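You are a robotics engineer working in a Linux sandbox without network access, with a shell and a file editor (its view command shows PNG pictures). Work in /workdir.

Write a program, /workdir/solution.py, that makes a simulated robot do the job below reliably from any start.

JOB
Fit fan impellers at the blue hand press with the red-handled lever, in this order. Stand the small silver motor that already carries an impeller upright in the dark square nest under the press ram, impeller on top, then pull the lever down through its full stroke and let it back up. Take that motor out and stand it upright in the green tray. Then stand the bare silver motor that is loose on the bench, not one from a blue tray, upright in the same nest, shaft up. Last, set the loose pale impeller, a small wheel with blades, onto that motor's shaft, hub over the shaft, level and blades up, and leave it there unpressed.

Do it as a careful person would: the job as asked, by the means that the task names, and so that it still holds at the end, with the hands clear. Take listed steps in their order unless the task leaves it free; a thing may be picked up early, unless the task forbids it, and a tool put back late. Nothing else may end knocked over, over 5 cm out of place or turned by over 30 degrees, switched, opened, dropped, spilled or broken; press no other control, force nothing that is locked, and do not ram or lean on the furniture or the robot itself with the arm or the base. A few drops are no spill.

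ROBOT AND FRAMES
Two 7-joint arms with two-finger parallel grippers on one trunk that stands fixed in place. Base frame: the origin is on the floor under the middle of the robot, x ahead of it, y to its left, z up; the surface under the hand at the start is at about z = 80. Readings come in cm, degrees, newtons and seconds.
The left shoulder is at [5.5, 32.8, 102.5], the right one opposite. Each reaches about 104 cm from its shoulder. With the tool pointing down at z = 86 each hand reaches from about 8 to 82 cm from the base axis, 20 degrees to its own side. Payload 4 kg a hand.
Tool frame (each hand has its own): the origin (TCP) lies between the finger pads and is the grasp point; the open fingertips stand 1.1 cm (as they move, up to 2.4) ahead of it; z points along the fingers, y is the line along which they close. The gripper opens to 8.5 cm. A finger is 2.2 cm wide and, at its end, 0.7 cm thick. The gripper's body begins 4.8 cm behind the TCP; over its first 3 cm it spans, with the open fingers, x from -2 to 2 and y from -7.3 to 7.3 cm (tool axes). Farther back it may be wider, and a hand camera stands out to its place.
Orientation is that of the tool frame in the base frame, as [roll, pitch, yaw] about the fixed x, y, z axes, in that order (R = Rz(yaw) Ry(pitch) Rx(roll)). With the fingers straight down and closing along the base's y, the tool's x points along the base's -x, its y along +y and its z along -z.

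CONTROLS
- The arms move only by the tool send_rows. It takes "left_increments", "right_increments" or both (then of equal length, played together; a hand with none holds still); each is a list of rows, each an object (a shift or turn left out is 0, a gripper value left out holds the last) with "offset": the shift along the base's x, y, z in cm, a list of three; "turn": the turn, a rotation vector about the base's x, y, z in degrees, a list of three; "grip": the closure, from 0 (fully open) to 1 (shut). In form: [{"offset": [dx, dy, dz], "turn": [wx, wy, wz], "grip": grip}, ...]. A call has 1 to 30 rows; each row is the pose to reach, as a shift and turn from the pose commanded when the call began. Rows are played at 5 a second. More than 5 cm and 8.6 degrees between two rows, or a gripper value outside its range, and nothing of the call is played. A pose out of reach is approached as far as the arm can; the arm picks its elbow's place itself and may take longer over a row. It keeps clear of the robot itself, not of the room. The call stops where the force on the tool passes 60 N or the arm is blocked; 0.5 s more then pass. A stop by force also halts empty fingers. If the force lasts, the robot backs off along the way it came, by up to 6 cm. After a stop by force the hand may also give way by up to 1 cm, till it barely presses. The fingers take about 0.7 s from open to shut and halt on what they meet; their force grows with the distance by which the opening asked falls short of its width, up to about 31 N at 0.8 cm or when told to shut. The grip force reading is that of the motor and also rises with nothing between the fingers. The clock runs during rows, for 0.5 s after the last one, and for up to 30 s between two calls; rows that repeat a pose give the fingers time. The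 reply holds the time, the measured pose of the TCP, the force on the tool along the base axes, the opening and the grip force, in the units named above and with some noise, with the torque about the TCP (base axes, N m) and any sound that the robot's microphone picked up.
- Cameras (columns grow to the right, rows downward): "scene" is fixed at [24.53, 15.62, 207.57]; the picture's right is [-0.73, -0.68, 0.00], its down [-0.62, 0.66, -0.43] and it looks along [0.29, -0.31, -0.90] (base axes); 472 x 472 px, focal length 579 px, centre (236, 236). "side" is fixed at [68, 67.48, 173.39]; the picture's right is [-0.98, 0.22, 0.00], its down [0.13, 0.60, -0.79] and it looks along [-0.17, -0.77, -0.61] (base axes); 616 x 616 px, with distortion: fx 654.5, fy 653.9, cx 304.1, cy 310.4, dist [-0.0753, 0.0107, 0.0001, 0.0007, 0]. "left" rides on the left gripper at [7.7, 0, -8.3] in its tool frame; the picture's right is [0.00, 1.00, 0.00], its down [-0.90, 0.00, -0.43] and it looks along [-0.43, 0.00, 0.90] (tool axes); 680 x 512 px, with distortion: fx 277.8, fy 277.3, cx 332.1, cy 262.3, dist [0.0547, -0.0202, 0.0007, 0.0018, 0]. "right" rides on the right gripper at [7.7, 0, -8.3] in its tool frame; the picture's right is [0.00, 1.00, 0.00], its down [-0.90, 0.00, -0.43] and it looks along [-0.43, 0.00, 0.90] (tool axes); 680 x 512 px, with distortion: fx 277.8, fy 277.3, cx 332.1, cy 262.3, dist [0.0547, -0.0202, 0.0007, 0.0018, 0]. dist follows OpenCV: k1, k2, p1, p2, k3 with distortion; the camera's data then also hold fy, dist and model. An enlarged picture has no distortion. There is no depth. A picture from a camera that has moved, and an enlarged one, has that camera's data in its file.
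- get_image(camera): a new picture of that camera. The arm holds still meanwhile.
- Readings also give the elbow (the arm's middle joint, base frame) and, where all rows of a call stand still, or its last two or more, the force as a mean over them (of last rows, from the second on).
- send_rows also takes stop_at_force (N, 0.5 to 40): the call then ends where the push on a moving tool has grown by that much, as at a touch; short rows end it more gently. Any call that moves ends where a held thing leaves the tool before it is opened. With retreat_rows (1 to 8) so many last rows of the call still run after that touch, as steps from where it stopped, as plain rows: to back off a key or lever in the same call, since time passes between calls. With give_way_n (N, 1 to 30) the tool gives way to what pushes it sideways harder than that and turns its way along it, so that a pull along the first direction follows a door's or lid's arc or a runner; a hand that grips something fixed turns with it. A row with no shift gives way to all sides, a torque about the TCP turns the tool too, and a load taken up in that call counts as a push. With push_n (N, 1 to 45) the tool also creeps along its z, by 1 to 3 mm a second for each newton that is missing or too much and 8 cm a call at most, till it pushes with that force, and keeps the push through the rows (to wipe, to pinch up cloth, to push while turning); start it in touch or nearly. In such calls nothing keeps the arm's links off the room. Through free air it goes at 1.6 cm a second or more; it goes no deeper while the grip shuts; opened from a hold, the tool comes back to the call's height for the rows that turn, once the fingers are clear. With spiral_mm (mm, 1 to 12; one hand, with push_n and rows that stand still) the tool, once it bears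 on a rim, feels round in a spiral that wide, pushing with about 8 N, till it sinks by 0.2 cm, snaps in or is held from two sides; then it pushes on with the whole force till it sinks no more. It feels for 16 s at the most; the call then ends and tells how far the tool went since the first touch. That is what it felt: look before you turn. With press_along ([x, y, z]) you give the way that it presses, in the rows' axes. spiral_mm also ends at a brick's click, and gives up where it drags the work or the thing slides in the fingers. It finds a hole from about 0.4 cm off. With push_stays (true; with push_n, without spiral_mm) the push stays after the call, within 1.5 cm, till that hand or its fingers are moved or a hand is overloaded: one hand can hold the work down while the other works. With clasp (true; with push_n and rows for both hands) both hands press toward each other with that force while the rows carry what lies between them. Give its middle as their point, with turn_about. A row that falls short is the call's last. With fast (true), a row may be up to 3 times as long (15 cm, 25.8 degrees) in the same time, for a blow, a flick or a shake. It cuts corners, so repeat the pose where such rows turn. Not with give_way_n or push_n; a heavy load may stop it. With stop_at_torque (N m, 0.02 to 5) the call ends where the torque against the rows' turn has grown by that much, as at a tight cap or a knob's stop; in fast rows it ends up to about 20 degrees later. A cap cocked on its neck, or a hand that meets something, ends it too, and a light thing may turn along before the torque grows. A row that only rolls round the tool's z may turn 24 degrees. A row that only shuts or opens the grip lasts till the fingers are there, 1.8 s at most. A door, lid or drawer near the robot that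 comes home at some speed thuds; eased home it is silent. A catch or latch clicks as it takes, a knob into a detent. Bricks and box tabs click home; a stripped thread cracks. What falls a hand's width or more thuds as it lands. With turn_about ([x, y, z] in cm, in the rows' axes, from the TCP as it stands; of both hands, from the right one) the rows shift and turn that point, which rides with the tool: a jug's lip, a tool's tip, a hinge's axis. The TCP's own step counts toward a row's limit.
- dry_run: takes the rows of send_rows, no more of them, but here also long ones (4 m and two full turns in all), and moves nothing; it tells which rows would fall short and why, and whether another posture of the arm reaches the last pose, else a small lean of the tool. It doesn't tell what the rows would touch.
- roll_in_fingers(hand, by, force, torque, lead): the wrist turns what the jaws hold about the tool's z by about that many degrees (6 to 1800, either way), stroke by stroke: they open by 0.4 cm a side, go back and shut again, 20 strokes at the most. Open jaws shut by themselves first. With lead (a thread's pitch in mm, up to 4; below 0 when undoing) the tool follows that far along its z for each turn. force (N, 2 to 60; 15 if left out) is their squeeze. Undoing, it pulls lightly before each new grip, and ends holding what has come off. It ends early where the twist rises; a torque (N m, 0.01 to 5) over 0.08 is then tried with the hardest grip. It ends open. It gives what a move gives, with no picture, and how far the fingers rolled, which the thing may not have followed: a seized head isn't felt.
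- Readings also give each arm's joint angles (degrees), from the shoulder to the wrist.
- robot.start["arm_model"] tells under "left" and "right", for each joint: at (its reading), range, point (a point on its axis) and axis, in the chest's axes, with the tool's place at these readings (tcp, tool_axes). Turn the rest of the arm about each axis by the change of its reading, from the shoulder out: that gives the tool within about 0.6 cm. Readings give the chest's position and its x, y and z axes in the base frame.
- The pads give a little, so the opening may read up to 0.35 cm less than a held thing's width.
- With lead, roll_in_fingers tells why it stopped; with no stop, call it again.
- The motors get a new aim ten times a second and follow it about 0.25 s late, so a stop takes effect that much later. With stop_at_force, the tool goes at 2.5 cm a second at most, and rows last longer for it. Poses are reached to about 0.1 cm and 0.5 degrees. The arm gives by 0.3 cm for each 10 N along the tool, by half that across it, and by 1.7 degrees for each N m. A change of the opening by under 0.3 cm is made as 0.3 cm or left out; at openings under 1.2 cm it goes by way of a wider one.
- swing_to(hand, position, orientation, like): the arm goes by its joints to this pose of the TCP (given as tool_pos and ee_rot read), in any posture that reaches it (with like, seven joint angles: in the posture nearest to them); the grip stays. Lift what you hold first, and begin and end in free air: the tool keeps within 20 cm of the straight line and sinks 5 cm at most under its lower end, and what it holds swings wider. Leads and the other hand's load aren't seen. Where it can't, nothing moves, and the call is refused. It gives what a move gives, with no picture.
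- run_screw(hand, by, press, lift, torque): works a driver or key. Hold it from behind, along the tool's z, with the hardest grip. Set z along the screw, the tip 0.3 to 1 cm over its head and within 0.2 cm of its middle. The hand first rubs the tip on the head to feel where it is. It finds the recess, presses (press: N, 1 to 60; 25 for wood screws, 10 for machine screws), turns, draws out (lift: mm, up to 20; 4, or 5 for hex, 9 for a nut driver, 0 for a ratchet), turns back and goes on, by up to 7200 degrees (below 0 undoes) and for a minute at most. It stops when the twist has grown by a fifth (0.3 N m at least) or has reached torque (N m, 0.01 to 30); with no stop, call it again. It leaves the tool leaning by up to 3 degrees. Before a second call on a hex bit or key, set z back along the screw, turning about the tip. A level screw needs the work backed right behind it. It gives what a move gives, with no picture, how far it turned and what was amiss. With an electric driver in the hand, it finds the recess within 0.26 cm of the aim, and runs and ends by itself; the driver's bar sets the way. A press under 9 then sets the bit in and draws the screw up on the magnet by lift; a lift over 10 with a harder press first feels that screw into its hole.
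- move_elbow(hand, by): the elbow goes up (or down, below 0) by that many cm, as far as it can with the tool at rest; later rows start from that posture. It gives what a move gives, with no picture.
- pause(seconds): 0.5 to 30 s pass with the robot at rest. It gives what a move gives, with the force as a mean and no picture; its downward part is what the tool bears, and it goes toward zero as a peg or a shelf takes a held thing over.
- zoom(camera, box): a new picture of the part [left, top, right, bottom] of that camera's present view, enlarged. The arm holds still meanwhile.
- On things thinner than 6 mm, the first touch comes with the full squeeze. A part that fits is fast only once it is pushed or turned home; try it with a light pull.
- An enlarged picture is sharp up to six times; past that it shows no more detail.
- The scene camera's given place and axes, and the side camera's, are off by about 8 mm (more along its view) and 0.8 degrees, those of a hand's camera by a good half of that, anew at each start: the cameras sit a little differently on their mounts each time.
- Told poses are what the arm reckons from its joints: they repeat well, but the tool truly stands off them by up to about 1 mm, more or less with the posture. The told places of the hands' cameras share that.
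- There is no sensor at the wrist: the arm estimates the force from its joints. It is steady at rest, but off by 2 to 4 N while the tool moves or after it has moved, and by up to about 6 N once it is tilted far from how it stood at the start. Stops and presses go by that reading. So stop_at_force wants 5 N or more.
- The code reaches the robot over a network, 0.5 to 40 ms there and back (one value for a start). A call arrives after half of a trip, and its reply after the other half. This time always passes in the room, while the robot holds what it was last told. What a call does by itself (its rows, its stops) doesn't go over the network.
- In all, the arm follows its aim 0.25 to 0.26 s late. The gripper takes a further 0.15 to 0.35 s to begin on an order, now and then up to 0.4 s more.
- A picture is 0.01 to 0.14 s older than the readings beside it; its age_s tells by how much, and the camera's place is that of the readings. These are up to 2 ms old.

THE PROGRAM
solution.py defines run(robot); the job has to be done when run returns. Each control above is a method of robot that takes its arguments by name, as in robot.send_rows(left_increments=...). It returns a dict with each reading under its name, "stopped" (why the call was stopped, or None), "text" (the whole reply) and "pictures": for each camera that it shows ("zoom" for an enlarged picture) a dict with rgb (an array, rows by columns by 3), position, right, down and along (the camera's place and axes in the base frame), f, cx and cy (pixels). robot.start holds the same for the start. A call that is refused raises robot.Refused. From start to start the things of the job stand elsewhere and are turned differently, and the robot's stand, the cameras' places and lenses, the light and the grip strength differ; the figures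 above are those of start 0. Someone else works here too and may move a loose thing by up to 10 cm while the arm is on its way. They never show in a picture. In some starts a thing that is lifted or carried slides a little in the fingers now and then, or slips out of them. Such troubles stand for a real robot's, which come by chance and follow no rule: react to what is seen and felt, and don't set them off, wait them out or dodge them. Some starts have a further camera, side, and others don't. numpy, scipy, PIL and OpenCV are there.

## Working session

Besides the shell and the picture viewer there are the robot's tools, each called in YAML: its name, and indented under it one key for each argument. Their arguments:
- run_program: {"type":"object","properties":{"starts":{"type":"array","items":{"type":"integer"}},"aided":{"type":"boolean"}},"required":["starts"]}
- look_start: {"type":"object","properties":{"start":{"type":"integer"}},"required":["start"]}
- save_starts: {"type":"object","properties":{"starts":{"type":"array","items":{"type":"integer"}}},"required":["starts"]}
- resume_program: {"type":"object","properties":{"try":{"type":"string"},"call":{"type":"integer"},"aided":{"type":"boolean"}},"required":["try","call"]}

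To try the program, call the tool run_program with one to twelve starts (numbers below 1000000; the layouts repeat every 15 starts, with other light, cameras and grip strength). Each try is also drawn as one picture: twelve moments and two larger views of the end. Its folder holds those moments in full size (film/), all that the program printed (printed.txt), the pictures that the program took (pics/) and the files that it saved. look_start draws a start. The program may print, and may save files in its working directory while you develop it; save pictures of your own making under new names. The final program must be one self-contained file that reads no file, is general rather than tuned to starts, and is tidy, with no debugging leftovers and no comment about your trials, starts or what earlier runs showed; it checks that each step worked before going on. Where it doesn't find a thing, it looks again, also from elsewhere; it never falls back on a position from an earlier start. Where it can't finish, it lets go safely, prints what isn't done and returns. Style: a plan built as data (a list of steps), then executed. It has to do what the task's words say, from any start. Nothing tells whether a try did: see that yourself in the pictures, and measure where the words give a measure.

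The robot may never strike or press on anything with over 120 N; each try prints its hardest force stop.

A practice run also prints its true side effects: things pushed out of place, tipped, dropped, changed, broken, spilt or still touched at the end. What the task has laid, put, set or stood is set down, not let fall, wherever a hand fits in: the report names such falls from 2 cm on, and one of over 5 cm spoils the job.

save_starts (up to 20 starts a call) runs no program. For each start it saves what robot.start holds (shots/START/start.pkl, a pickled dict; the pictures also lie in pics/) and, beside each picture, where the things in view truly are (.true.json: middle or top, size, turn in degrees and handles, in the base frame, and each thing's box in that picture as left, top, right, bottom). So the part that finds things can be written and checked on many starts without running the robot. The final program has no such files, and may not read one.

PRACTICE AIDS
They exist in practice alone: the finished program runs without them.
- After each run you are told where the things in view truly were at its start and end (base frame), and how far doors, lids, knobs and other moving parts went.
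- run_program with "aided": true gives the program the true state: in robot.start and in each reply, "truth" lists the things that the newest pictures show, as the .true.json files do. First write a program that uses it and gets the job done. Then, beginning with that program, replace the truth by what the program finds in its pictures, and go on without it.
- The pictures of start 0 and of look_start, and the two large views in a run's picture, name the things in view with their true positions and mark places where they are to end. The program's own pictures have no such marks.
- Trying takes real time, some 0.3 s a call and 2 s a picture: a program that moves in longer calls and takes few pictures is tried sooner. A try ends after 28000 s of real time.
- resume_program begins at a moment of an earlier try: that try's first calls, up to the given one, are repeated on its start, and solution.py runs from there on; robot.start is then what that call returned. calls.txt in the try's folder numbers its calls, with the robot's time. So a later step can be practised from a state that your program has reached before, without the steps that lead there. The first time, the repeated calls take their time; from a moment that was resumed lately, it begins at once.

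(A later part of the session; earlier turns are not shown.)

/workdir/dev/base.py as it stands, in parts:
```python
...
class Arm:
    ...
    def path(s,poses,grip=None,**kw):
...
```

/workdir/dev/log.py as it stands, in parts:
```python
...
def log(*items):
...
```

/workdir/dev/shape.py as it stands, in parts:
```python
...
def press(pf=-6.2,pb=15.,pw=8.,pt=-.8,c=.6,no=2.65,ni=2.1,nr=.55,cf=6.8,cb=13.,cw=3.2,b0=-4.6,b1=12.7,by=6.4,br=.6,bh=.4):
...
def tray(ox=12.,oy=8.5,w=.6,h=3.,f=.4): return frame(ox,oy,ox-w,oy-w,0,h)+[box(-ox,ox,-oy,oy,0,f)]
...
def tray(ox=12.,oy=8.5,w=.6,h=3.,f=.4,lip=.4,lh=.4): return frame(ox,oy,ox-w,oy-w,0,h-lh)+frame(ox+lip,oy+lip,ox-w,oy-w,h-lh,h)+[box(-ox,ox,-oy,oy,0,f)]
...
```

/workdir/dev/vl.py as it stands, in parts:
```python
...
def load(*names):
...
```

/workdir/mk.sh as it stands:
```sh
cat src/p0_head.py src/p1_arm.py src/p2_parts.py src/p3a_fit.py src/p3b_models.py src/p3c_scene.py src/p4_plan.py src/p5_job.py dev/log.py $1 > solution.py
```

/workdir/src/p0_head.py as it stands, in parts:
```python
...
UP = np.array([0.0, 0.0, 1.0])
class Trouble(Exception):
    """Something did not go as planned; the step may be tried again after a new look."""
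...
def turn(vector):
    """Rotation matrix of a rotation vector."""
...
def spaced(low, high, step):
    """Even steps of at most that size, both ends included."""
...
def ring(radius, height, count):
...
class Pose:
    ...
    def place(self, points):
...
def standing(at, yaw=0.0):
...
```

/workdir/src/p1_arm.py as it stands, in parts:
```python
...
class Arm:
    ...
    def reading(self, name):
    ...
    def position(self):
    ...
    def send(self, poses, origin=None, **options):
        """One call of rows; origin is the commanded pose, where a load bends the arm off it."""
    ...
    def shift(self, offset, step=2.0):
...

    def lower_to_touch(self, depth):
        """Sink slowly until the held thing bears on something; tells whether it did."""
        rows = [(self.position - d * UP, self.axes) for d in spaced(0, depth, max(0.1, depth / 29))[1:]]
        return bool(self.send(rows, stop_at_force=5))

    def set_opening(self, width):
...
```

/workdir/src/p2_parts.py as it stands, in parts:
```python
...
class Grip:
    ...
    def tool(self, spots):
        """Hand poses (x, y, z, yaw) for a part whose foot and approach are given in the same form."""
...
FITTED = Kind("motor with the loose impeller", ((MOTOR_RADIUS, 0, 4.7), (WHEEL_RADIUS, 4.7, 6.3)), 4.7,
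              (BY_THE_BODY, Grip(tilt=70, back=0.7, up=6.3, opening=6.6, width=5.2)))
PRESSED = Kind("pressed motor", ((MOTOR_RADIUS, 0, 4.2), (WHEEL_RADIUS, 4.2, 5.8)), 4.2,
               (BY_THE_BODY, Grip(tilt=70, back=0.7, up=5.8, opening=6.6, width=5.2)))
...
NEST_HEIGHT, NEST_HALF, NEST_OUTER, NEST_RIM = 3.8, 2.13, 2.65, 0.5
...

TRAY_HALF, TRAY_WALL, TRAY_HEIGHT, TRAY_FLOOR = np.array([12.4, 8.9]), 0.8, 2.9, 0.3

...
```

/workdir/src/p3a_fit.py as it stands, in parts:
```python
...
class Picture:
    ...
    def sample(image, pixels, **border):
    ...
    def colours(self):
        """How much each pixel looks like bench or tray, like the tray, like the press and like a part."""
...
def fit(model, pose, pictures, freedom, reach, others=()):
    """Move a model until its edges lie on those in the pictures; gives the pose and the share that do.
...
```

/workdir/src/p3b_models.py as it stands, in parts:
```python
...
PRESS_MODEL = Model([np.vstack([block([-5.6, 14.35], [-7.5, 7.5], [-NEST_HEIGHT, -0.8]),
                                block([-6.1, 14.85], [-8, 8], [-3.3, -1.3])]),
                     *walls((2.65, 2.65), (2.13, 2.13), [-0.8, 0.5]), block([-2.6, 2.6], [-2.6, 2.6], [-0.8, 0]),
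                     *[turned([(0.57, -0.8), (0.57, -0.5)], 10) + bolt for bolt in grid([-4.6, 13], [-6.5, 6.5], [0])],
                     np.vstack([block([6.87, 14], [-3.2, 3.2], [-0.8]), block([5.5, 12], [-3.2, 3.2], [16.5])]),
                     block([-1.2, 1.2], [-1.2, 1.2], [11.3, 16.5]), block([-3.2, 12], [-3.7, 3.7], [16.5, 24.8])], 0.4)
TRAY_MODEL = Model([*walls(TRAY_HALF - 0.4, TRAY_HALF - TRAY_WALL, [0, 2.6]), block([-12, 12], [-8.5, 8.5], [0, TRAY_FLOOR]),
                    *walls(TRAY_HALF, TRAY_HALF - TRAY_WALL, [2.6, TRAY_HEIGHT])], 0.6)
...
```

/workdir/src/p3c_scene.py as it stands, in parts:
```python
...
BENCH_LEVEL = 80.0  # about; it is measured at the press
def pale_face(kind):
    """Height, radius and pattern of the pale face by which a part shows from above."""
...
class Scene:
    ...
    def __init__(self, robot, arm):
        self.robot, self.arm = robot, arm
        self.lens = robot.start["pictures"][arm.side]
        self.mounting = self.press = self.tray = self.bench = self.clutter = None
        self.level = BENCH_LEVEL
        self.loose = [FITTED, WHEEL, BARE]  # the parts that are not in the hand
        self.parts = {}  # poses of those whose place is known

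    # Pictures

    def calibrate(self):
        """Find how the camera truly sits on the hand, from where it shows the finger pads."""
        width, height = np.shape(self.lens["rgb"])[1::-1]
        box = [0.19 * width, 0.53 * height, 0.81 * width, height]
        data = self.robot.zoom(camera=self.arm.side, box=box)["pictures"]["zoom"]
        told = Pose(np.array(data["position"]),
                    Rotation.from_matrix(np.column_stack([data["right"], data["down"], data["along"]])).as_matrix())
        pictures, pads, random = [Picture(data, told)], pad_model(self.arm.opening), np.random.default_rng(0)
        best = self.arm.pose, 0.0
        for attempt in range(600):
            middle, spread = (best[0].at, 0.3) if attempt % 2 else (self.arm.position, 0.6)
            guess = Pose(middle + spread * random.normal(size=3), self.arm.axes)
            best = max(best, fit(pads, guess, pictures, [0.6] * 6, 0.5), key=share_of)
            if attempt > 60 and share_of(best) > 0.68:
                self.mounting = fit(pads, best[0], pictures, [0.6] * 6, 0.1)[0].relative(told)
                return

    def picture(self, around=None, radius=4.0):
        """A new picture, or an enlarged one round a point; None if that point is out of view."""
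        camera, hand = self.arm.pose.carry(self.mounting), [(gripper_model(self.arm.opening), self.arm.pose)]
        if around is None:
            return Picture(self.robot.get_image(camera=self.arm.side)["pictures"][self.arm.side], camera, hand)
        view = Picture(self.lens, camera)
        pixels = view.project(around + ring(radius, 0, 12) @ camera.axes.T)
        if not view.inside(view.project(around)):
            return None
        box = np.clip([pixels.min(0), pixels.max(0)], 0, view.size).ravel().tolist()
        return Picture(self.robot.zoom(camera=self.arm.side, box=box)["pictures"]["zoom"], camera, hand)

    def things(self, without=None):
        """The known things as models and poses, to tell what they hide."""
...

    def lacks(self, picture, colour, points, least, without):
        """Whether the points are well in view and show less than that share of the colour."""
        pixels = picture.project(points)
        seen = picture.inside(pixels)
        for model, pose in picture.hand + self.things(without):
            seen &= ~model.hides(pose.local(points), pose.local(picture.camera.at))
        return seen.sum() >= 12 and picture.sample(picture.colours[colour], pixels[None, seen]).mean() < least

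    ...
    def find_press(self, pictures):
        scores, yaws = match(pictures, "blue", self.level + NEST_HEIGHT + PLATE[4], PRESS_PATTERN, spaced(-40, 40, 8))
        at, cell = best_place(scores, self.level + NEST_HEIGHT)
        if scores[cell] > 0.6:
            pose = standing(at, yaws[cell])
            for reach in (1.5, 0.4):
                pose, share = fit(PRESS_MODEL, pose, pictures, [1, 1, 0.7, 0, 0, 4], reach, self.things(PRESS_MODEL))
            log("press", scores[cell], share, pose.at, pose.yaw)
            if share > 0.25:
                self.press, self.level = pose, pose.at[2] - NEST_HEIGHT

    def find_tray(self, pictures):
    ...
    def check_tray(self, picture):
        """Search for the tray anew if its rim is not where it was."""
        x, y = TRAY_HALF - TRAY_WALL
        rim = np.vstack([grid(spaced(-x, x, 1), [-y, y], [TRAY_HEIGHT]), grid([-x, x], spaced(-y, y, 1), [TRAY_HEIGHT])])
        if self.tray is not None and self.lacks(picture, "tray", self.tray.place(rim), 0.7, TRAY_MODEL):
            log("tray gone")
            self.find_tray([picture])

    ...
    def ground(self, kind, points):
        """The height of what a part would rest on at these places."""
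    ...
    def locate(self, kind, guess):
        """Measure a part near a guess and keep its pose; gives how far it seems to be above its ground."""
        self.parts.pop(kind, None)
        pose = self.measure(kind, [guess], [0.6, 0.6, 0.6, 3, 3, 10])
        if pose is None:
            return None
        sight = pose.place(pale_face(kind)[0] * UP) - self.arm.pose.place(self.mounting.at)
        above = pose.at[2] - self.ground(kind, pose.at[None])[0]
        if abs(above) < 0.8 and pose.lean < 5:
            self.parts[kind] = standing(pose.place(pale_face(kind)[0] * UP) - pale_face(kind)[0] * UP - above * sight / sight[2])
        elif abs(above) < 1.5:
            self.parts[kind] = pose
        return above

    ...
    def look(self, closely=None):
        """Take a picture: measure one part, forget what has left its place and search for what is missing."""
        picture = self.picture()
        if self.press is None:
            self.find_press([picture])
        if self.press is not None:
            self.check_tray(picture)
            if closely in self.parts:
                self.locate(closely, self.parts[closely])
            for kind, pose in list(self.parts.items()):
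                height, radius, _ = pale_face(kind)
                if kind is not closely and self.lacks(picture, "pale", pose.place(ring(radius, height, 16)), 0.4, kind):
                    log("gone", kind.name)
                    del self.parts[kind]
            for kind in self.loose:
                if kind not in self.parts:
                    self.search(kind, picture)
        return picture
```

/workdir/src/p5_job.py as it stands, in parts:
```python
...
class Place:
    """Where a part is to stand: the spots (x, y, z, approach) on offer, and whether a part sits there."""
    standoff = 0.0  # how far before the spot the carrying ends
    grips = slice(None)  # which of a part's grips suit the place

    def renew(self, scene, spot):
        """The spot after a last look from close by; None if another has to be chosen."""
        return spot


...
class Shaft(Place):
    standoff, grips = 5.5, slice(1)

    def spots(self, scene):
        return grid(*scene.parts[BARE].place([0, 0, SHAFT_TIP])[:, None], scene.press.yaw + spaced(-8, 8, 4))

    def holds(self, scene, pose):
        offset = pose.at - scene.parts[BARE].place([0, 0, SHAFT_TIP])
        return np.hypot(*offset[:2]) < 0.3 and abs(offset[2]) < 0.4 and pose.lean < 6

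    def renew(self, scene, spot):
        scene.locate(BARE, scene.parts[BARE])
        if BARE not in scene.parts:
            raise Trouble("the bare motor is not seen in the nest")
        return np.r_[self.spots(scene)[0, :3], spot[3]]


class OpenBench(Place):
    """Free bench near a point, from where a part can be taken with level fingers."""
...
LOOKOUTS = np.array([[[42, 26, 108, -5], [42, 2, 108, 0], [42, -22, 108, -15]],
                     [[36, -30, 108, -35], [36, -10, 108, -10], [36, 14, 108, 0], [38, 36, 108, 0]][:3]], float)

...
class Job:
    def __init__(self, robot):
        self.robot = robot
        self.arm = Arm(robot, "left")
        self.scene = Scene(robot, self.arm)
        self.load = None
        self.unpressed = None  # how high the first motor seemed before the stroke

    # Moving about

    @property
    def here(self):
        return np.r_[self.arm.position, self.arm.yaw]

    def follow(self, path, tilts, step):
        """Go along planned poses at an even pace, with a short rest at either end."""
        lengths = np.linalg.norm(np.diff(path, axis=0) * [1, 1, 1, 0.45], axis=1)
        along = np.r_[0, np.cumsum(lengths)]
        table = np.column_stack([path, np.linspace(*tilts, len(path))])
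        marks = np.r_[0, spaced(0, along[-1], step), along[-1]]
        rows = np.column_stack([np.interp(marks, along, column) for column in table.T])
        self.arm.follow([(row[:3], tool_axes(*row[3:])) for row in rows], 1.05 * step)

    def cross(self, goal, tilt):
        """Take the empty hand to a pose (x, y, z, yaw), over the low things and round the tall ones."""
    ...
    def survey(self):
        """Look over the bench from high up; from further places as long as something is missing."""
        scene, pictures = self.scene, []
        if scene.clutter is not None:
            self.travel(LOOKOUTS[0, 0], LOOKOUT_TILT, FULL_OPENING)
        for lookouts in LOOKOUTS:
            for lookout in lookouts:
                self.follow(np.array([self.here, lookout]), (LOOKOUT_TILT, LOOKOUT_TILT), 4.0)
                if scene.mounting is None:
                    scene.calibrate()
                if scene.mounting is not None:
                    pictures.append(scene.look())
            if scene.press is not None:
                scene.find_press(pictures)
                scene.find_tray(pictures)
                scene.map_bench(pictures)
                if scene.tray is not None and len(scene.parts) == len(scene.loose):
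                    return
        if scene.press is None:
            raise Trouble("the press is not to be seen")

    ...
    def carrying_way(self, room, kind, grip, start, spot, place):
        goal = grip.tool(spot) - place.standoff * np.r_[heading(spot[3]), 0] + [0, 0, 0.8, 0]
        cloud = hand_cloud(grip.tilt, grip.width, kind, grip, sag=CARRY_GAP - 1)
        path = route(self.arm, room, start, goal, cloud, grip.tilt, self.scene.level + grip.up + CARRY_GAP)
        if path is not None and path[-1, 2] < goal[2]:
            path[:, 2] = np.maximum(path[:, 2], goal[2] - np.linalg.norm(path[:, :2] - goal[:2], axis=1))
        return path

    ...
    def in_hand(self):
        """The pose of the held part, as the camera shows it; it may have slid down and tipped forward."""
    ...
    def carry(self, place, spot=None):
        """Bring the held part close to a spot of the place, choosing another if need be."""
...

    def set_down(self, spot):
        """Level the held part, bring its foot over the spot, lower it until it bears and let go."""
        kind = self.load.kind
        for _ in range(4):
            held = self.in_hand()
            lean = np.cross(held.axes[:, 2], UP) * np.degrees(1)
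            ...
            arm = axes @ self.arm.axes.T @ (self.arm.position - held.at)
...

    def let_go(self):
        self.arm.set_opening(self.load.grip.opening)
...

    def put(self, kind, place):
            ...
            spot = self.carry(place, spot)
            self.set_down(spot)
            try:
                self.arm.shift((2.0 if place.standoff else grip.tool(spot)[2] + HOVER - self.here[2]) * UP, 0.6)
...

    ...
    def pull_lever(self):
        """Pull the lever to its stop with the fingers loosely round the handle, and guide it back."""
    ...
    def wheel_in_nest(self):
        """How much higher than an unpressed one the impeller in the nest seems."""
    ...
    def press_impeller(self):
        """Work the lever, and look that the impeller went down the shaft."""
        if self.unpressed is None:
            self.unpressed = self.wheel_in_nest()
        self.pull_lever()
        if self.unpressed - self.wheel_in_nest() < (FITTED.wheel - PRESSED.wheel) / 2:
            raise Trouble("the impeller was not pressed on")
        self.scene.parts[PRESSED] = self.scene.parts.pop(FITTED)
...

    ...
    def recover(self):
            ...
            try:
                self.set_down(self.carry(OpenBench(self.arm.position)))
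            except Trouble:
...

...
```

View /workdir/v/t.png

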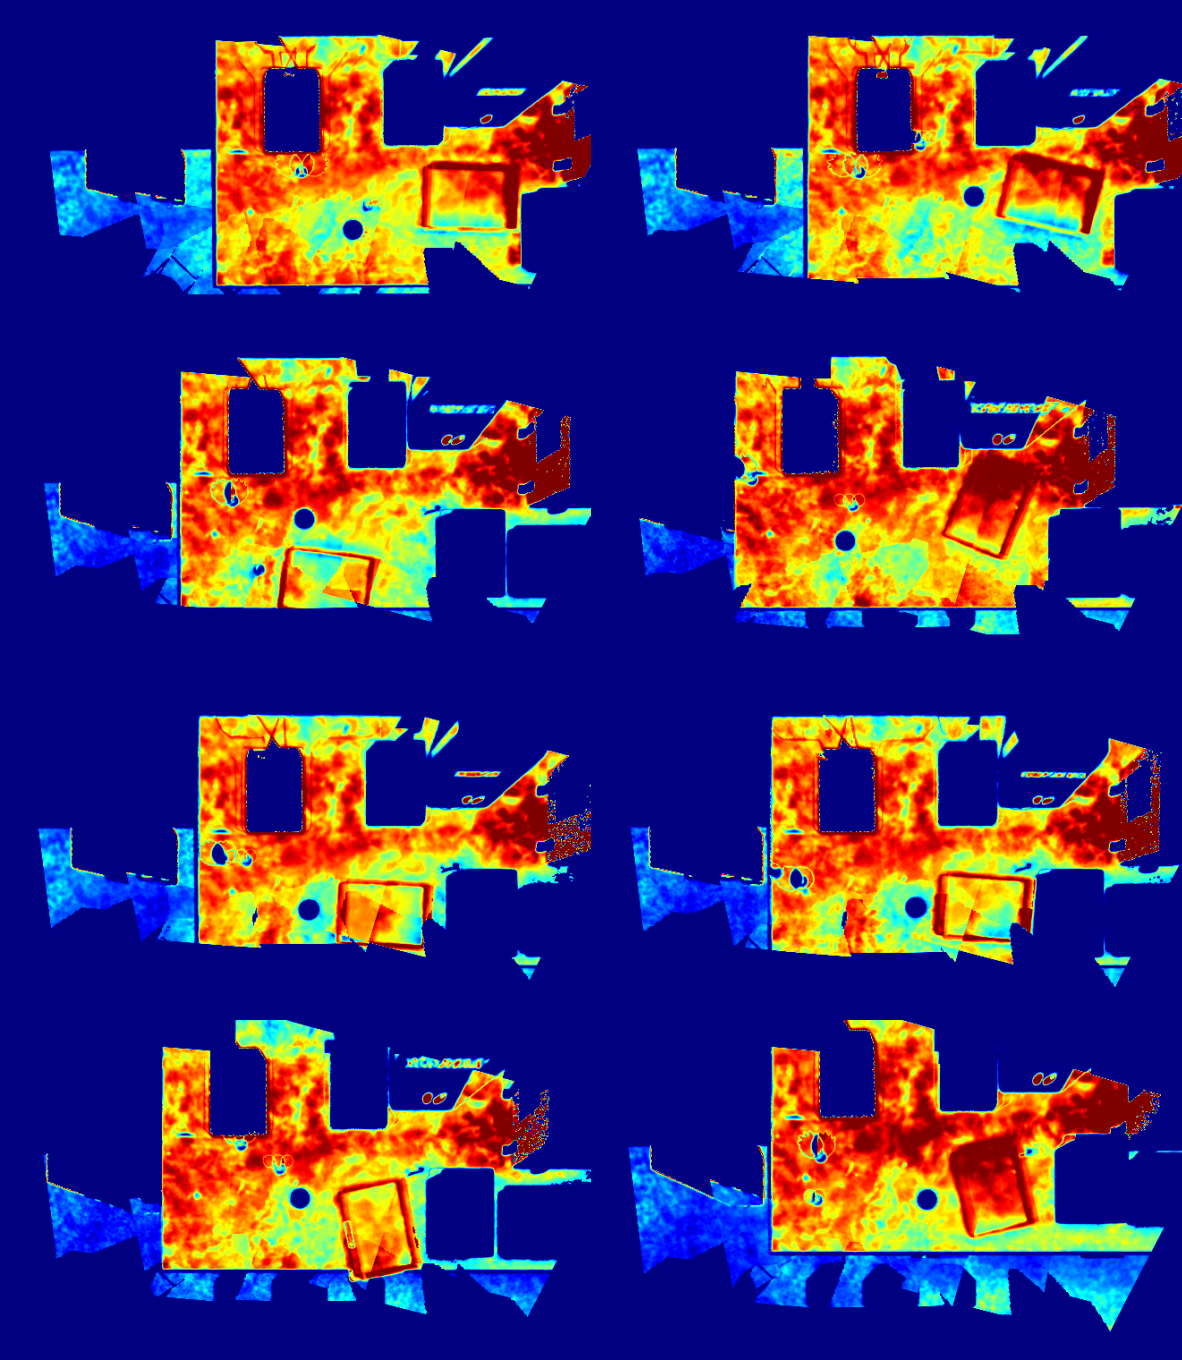

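```bash
cd /workdir/runs/021_start0 && ls . ; ls pics/*.png | head -70 | xargs -n1 basename | tr '\n' ' '; ls pics | wc -l
```

```text
calls.txt
film
film.png
log.txt
pics
printed.txt
solution.py
000_left.png 000_right.png 000_scene.png 000_side.png 010_zoom.png 011_left.png 012_zoom.png 013_zoom.png 016_left.png 017_zoom.png 019_left.png 020_zoom.png 023_left.png 024_zoom.png 026_left.png 029_left.png 040_left.png 041_zoom.png 047_zoom.png 050_zoom.png 052_zoom.png 054_zoom.png 060_left.png 061_zoom.png 064_zoom.png 084_zoom.png 086_left.png 087_zoom.png 095_left.png 096_zoom.png 098_zoom.png 100_zoom.png 102_zoom.png 108_left.png 109_zoom.png 110_zoom.png 115_left.png 116_zoom.png 125_zoom.png 127_zoom.png 129_zoom.png 134_left.png 135_zoom.png 138_left.png 139_zoom.png 146_zoom.png 148_zoom.png 150_zoom.png 152_zoom.png 157_left.png 165_left.png 166_zoom.png 168_left.png 170_left.png 171_zoom.png 181_left.png 182_zoom.png 190_left.png 191_zoom.png 193_left.png 195_left.png 204_left.png 205_zoom.png 213_left.png 214_zoom.png 216_left.png 219_left.png 220_zoom.png 229_left.png 230_zoom.png 430
```

```bash
cd /workdir/runs/021_start0/pics && python ../../../tile.py ../../../v/t.png 3 420 102_zoom.png 108_left.png 129_zoom.png 135_zoom.png 146_zoom.png 181_left.png; cat 146_zoom.json; python -c "
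import cv2
for f in ['102','129','146']: print(cv2.imread(f+'_zoom.png').shape)"
```

```text
{"position": [57.4, 4.75, 103.21], "right": [-0.1438, -0.9896, -0.0015], "down": [-0.7538, 0.1105, -0.6478], "along": [0.6412, -0.092, -0.7619], "f": 1179.1, "cx": 351.7, "cy": 107.0, "age_s": 0.029}(513, 680, 3)
(513, 680, 3)
(513, 680, 3)
```

View /workdir/v/t.png

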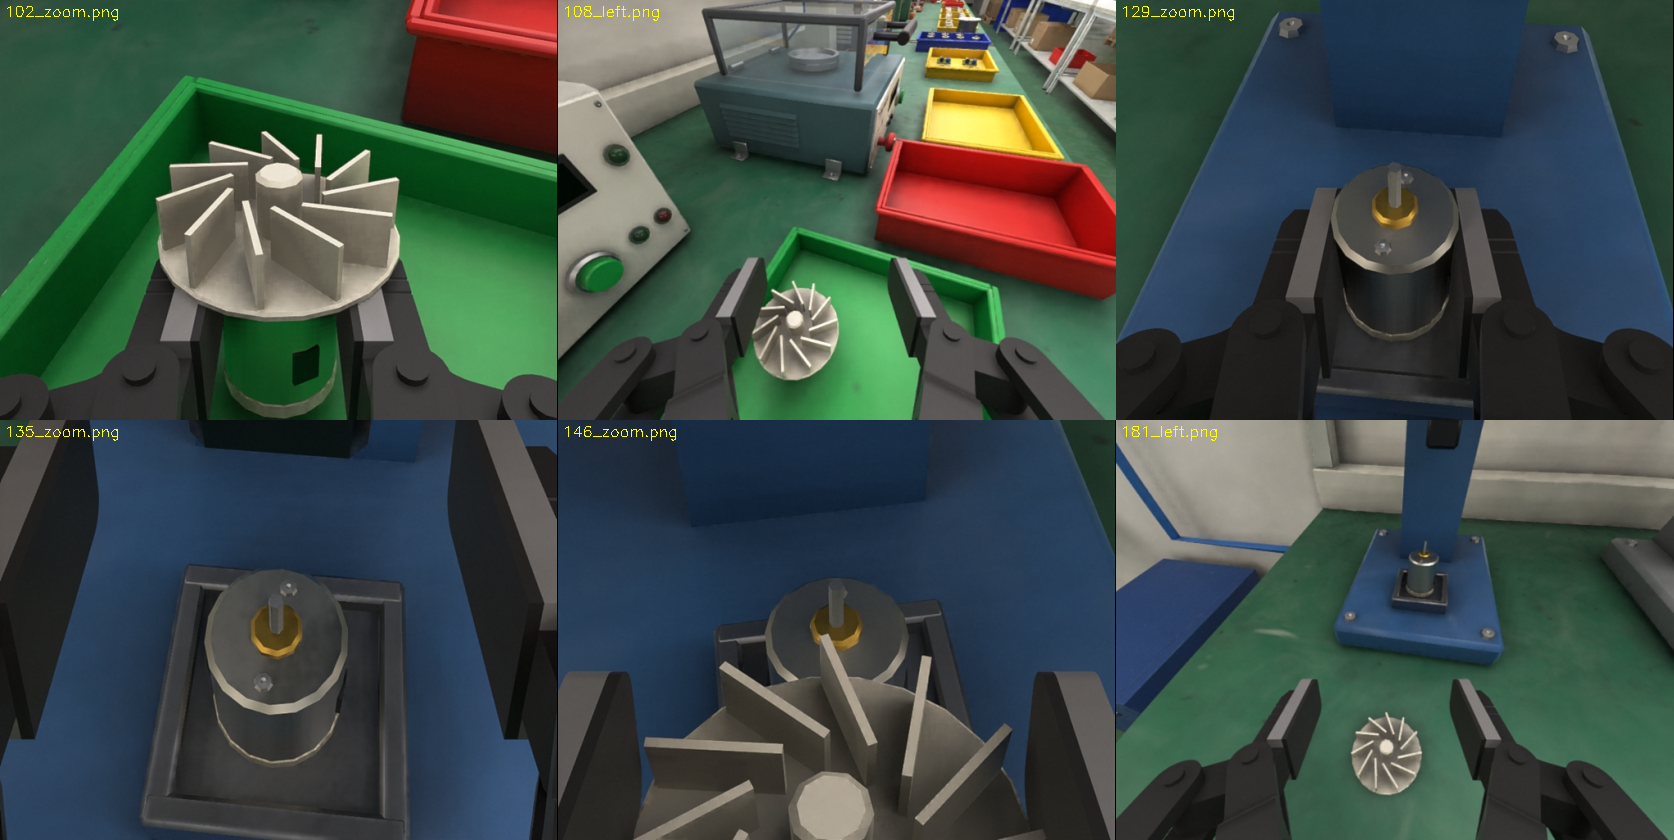

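```bash
cd /workdir/runs/021_start0/pics && python -c "
import cv2,numpy as np
a=cv2.imread('129_zoom.png')[180:440,230:450]; b=cv2.imread('135_zoom.png')[170:430,230:450]; c=cv2.imread('116_zoom.png')[130:390,230:450]
f=lambda i,g:cv2.resize(np.clip(255*(i/255.)**g*1.15,0,255).astype(np.uint8),None,fx=2.8,fy=2.8,interpolation=cv2.INTER_CUBIC)
cv2.imwrite('/workdir/v/t.png',np.hstack([f(a,.7),f(b,.7),f(c,1)]))"
```

```text
(no output)
```

View /workdir/v/t.png

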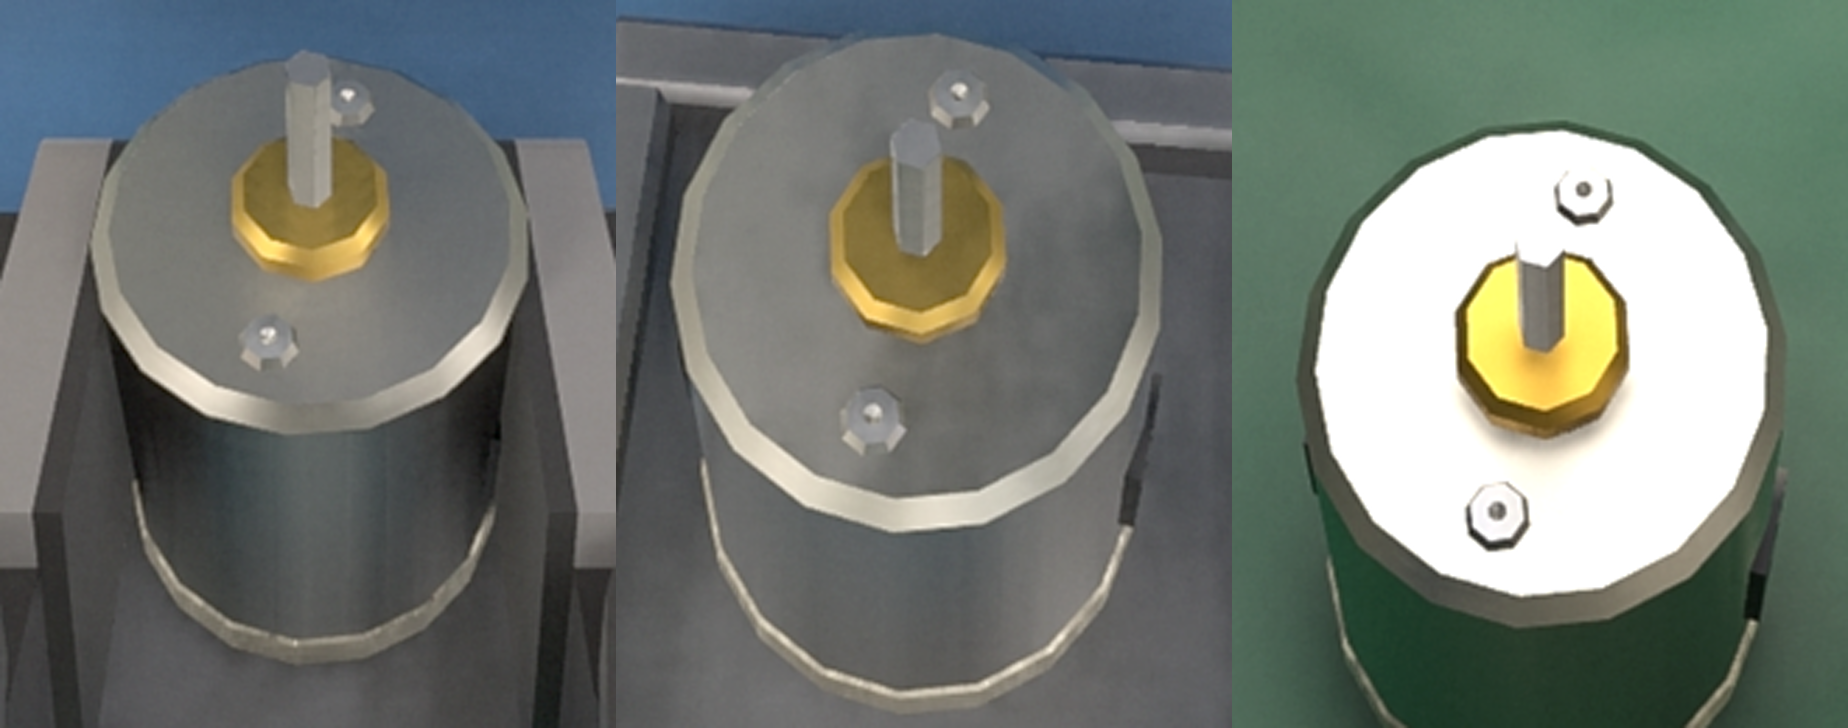

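```bash
cd /workdir && cat > solution.py <<'E'
import numpy as np
def run(robot):
    np.set_printoptions(precision=3,suppress=True)
    r=robot.pause(seconds=1); p0=np.array(r['left_tool_pos']); cmd=np.zeros(3)
    print(p0,r['left_ee_rot'])
    def show(r): return str(np.array(r['left_tool_pos'])-p0-cmd)
    for d,n in [([.5,0,0],1),([-.5,0,0],1),([.05,0,0],1),([.05,0,0],1),([0,.05,0],1),([0,-.1,0],1),([0,0,-.3],3),([0,0,-.3],3),([0,0,.6],1),([-2,0,0],3),([2,0,0],3),([0,0,0],1),([0,0,0],1),([0,0,0],4)]:
        d=np.array(d,float); cmd=cmd+d
        r=robot.send_rows(left_increments=[{'offset':(d*(i+1)/n).tolist()} for i in range(n)])
        s=[show(r)]
        for t in (.5,1.5): r=robot.pause(seconds=t); s.append(show(r))
        print(d,*s,np.array(r['left_ee_rot']))
E
```

```text
(no output)
```

resume_program:
  try: "021_start0"
  call: 118

```text
start 0: the program ran to its end; ended at 267 s after 43 calls; force stops 0; side effects: impeller new is still touched; picture: runs/022_start0/film.png
truly, at the start (base frame, cm): motor with loose impeller middle [56.9, 0.5, 82.6], turned 3.0 degrees; arbor press nest top [68.0, 3.0, 83.8], turned -90.0 degrees; arbor press lever middle [74.5, -3.0, 116.3], turned to -0.0 degrees (shut 0.0, open 100.0); passed tray top [49.2, -45.5, 80.4], turned -92.0 degrees; untested small motor middle [47.2, -18.0, 82.6], turned 145.0 degrees; unchecked impeller middle [40.6, -13.8, 80.8], turned 82.0 degrees; motor tester ram middle [70.0, -30.0, 103.9], slid to 0.0 (shut 0.0, open 8.5); passed tray middle [49.2, -45.5, 81.5], turned -92.0 degrees; motor tester power switch middle [67.5, -42.7, 84.8], turned to 0.0 degrees (shut 0.0, open 70.0); arbor press ram middle [68.0, 3.0, 106.5], slid to -0.0 (shut 0.0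, open 6.0); motor tester start button middle [68.1, -48.0, 84.5], slid to -0.0 (shut 0.0, open 0.4)
truly, at the end (base frame, cm): motor with loose impeller middle [53.0, -49.1, 83.0], turned -79.0 degrees; arbor press nest top [68.0, 3.0, 83.8], turned -90.0 degrees; arbor press lever middle [74.5, -3.0, 116.3], turned to -0.0 degrees (shut 0.0, open 100.0); passed tray top [49.2, -45.5, 80.4], turned -92.0 degrees; untested small motor middle [68.0, 3.1, 86.4], turned -100.0 degrees; unchecked impeller middle [62.4, 3.9, 91.3], turned 156.0 degrees; arbor press ram middle [68.0, 3.0, 106.5], slid to 0.0 (shut 0.0, open 6.0); motor tester ram middle [70.0, -30.0, 103.9], slid to 0.0 (shut 0.0, open 8.5); motor reject tray middle [40.0, -68.3, 82.5], turned 0.0 degrees; motor bench tools drawer middle [42.0, -23.0, 69.0], slid to 0.0 (shut 0.0, open 35.2)
truly, parts that move: arbor press lever turns from 0 (shut) to 100 (open) degrees: -0 at the start, -0 to 100 on the way, -0 at the end; motor tester ram slides from 0 (shut) to 85 (open) mm: 0 at the start, 0 to 0 on the way, 0 at the end; motor tester power switch turns from 0 (shut) to 70 (open) degrees: 0 at the start, 0 to 0 on the way, 0 at the end; arbor press ram slides from 0 (shut) to 60 (open) mm: -0 at the start, -0 to 60 on the way, 0 at the end; motor tester start button slides from 0 (shut) to 4 (open) mm: -0 at the start, -0 to -0 on the way, -0 at the end; impeller balancer power switch turns from 0 (shut) to 70 (open) degrees: 0 at the start, 0 to 0 on the way, 0 at the end; impeller slides from 0 (shut) to 5 (open) mm: 0 at the start, 0 to 5 on the way, 5 at the end; motor bench tools drawer slides from 0 (shut) to 352 (open) mm: 0 at the start, 0 to 0 on the way, 0 at the end
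[61.79  4.02 92.87] [-179.8, -65.8, -8.4]
[0.5 0.  0. ] [ 0.03 -0.01 -0.05] [ 0.01  0.   -0.05] [ 0.01  0.   -0.05] [-179.8  -65.8   -8.4]
[-0.5  0.   0. ] [-0.04  0.01  0.  ] [-0.02  0.    0.  ] [-0.02  0.    0.  ] [-179.8  -65.8   -8.4]
[0.05 0.   0.  ] [-0.07  0.    0.  ] [ 0.06 -0.02 -0.02] [ 0.06 -0.03 -0.01] [-179.8  -65.8   -8.4]
[0.05 0.   0.  ] [ 0.01 -0.03 -0.01] [ 0.01 -0.03 -0.01] [ 0.01 -0.03 -0.01] [-179.8  -65.8   -8.4]
[0.   0.05 0.  ] [ 0.01 -0.08 -0.01] [ 0.01 -0.08 -0.01] [ 0.01 -0.08 -0.01] [-179.8  -65.8   -8.4]
[ 0.  -0.1  0. ] [ 0.01  0.02 -0.01] [ 0.01  0.02 -0.01] [ 0.01  0.02 -0.01] [-179.8  -65.8   -8.4]
[ 0.   0.  -0.3] [ 0.03  0.02 -0.06] [ 0.03  0.02 -0.04] [ 0.03  0.02 -0.04] [-179.8  -65.8   -8.4]
[ 0.   0.  -0.3] [ 0.03  0.03 -0.06] [ 0.03  0.03 -0.05] [ 0.03  0.03 -0.05] [-179.9  -65.8   -8.4]
[0.  0.  0.6] [ 0.03  0.02 -0.05] [ 0.03  0.02 -0.06] [ 0.03  0.02 -0.05] [-179.8  -65.8   -8.4]
[-2.  0.  0.] [-0.01  0.   -0.03] [-0.02  0.   -0.03] [-0.02  0.   -0.04] [-179.8  -65.8   -8.4]
[2. 0. 0.] [ 0.04  0.02 -0.09] [ 0.01  0.   -0.07] [ 0.    0.   -0.07] [-179.8  -65.8   -8.4]
[0. 0. 0.] [ 0.01  0.   -0.07] [ 0.01  0.   -0.07] [ 0.01  0.   -0.07] [-179.8  -65.8   -8.4]
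[0. 0. 0.] [ 0.01  0.   -0.07] [ 0.01  0.   -0.07] [ 0.01  0.   -0.07] [-179.8  -65.8   -8.4]
[0. 0. 0.] [ 0.01  0.   -0.07] [ 0.    0.   -0.07] [ 0.01  0.   -0.07] [-179.8  -65.8   -8.4]
```

```bash
cd /workdir && python - <<'E'
def sub(f,*pairs):
    s=open('src/'+f).read()
    for a,b in pairs:
        assert s.count(a)==1,(f,a,s.count(a))
        s=s.replace(a,b)
    open('src/'+f,'w').write(s)
open('dev/sub.py','w').write('''def sub(f,*pairs):
    s=open('/workdir/src/'+f).read()
    for a,b in pairs:
        assert s.count(a)==1,(f,a,s.count(a))
        s=s.replace(a,b)
    open('/workdir/src/'+f,'w').write(s)
def between(f,a,b,new):
    s=open('/workdir/src/'+f).read(); assert s.count(a)==1,(f,a,s.count(a)); i=s.index(a); j=s.index(b,i) if b else len(s)
    open('/workdir/src/'+f,'w').write(s[:i]+new+s[j:])
''')
import sys; sys.path.insert(0,'dev'); from sub import *
sub('p2_parts.py',("0.8, 2.9, 0.3","0.8, 2.9, 0.4"))
sub('p1_arm.py',('''    def lower_to_touch(self, depth):
        """Sink slowly until the held thing bears on something; tells whether it did."""
        rows = [(self.position - d * UP, self.axes) for d in spaced(0, depth, max(0.1, depth / 29))[1:]]
        return bool(self.send(rows, stop_at_force=5))
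''','''    def settle(self):
        self.reply = self.robot.pause(seconds=0.5)

    def lower_to_touch(self, depth, aside=0.0):
        """Sink slowly until the held thing bears on something; tells whether it did."""
        rows = [(self.position + aside - d * UP, self.axes) for d in spaced(0, depth, max(0.1, depth / 29))[1:]]
        return bool(self.send(rows, stop_at_force=5))
'''))
sub('p3c_scene.py',
('''        camera, hand = self.arm.pose.carry(self.mounting), [(gripper''','''        self.arm.settle()
        camera, hand = self.arm.pose.carry(self.mounting), [(gripper'''),
('''        width, height = np.shape(self.lens''','''        self.arm.settle()
        width, height = np.shape(self.lens'''),
('''            pose = standing(at, yaws[cell])
            for reach in (1.5, 0.4):
                pose, share = fit(PRESS_MODEL, pose, pictures, [1, 1, 0.7, 0, 0, 4], reach, self.things(PRESS_MODEL))
''','''            pose = standing(at, yaws[cell])
            for reach, rise in ((1.2, 0), (0.5, 0.7 * (len(pictures) > 1))):
                pose, share = fit(PRESS_MODEL, pose, pictures, [1, 1, rise, 0, 0, 4], reach, self.things(PRESS_MODEL))
'''),
('''                self.press, self.level = pose, pose.at[2] - NEST_HEIGHT
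''','''                self.press = pose
'''),
('''        self.level = BENCH_LEVEL
''',''),
('''    # Pictures
''','''    @property
    def level(self):
        return BENCH_LEVEL if self.press is None else self.press.at[2] - NEST_HEIGHT

    # Pictures
'''),
('''if self.tray is not None and self.lacks(picture, "tray", self.tray.place(rim), 0.7, TRAY_MODEL):''','''if self.tray is not None and self.shown(picture, "tray", self.tray.place(rim), TRAY_MODEL) < 0.7:'''),
('''self.lacks(picture, "pale", pose.place(ring(radius, height, 16)), 0.4, kind):''','''self.shown(picture, "green", pose.place(ring(radius, height, 16)), kind) > 0.6:'''),
('''    def lacks(self, picture, colour, points, least, without):
        """Whether the points are well in view and show less than that share of the colour."""''','''    def shown(self, picture, colour, points, without):
        """What share of the points show a colour; not a number if too few of them are in view."""'''),
('''        return seen.sum() >= 12 and picture.sample(picture.colours[colour], pixels[None, seen]).mean() < least''','''        return picture.sample(picture.colours[colour], pixels[None, seen]).mean() if seen.sum() >= 12 else np.nan'''),
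('''        sight = pose.place(pale_face(kind)[0] * UP) - self.arm.pose.place(self.mounting.at)
        above = pose.at[2] - self.ground(kind, pose.at[None])[0]
        if abs(above) < 0.8 and pose.lean < 5:
            self.parts[kind] = standing(pose.place(pale_face(kind)[0] * UP) - pale_face(kind)[0] * UP - above * sight / sight[2])
''','''        face = pale_face(kind)[0] * UP
        sight = pose.place(face) - self.arm.pose.place(self.mounting.at)
        above = pose.place(face)[2] - face[2] - self.ground(kind, pose.at[None])[0]
        if abs(above) < 0.8 and pose.lean < 5:
            self.parts[kind] = standing(pose.place(face) - face - above * sight / sight[2])
            log("   snapped", self.parts[kind].at)
'''))
sub('p5_job.py',
('''    standoff = 0.0  # how far before the spot the carrying ends
''','''    standoff, height = 0.0, 0.8  # how far before and above the spot the carrying ends
    tolerance = 0.25  # how far beside the spot a part may be let go
'''),
("standoff, grips = 5.5, slice(1)","standoff, height, tolerance, grips = 8.0, -3.5, 0.035, slice(1)"),
("+ [0, 0, 0.8, 0]","+ [0, 0, place.height, 0]"),
('''[[36, -30, 108, -35], [36, -10, 108, -10], [36, 14, 108, 0], [38, 36, 108, 0]][:3]]''','''[[36, -12, 108, -20], [36, 12, 108, -5], [36, 36, 108, 0]]]'''),
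('''                scene.find_press(pictures)
''','''                if scene.clutter is None:
                    scene.find_press(pictures)
'''),
("self.set_down(self.carry(OpenBench(self.arm.position)))","bench = OpenBench(self.arm.position)\n                self.set_down(bench, self.carry(bench))"),
("            self.set_down(spot)\n","            self.set_down(place, spot)\n"),
('''        if self.unpressed is None:
            self.unpressed = self.wheel_in_nest()
        self.pull_lever()
        if self.unpressed - self.wheel_in_nest() < (FITTED.wheel - PRESSED.wheel) / 2:
''','''        if not self.nest_gauged:
            self.scene.press.at[2] += self.wheel_in_nest()
            self.nest_gauged = True
        self.pull_lever()
        if self.wheel_in_nest() > (PRESSED.wheel - FITTED.wheel) / 2:
'''),
("        self.unpressed = None  # how high the first motor seemed before the stroke\n","        self.nest_gauged = False  # whether the nest's height was measured on the motor in it\n"),
)
between('p5_job.py','    def set_down(self, spot):','    def let_go(self):','''    def set_down(self, place, spot):
        """Level the held part, bring its foot over the spot, lower it until it bears and let go."""
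        kind, grip, arm = self.load.kind, self.load.grip, self.arm
        held = self.in_hand()
        for _ in range(3):
            levelling = turn(np.degrees(np.cross(held.axes[:, 2], UP)) * (1.5 < held.lean < 6))
            axes, target = levelling @ arm.axes, spot[:3] + levelling @ (arm.position - held.at)
            low = 0.5 + kind.bulk[0][0] * np.sin(np.radians(held.lean))
            over = max(arm.position[2] - target[2], low + 0.3) * UP
            arm.follow([(np.r_[arm.position[:2], target[2]] + over, axes), (target + over, axes), (target + low * UP, axes)], 1.0)
            held = self.in_hand()
            log("  off", held.at - spot[:3])
            if np.linalg.norm(held.at - spot[:3] - low * UP) < 0.25:
                break
        miss = (held.at - spot[:3]) * [1, 1, 0]
        for left in reversed(range(6)):
            if not arm.lower_to_touch(low + 0.8, -0.8 * miss):
                raise Trouble(f"the {kind.name} met nothing to stand on")
            miss = (arm.pose.carry(self.load.pose).at - spot[:3]) * [1, 1, 0]
            log("  touch", arm.pose.carry(self.load.pose).at - spot[:3], arm.reading("force"))
            if np.linalg.norm(miss) < place.tolerance or not left:
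                break
            arm.shift(low * UP)
        if held.lean > 6:
            arm.set_opening(grip.width + 0.4)
            arm.follow([(grip.tool(np.r_[spot[:3], arm.yaw])[:3] - 0.1 * UP, arm.axes)], 0.15)
        self.let_go()
        self.scene.parts[kind] = standing(spot[:3])

''')
E
sh mk.sh
```

```text
(no output)
```

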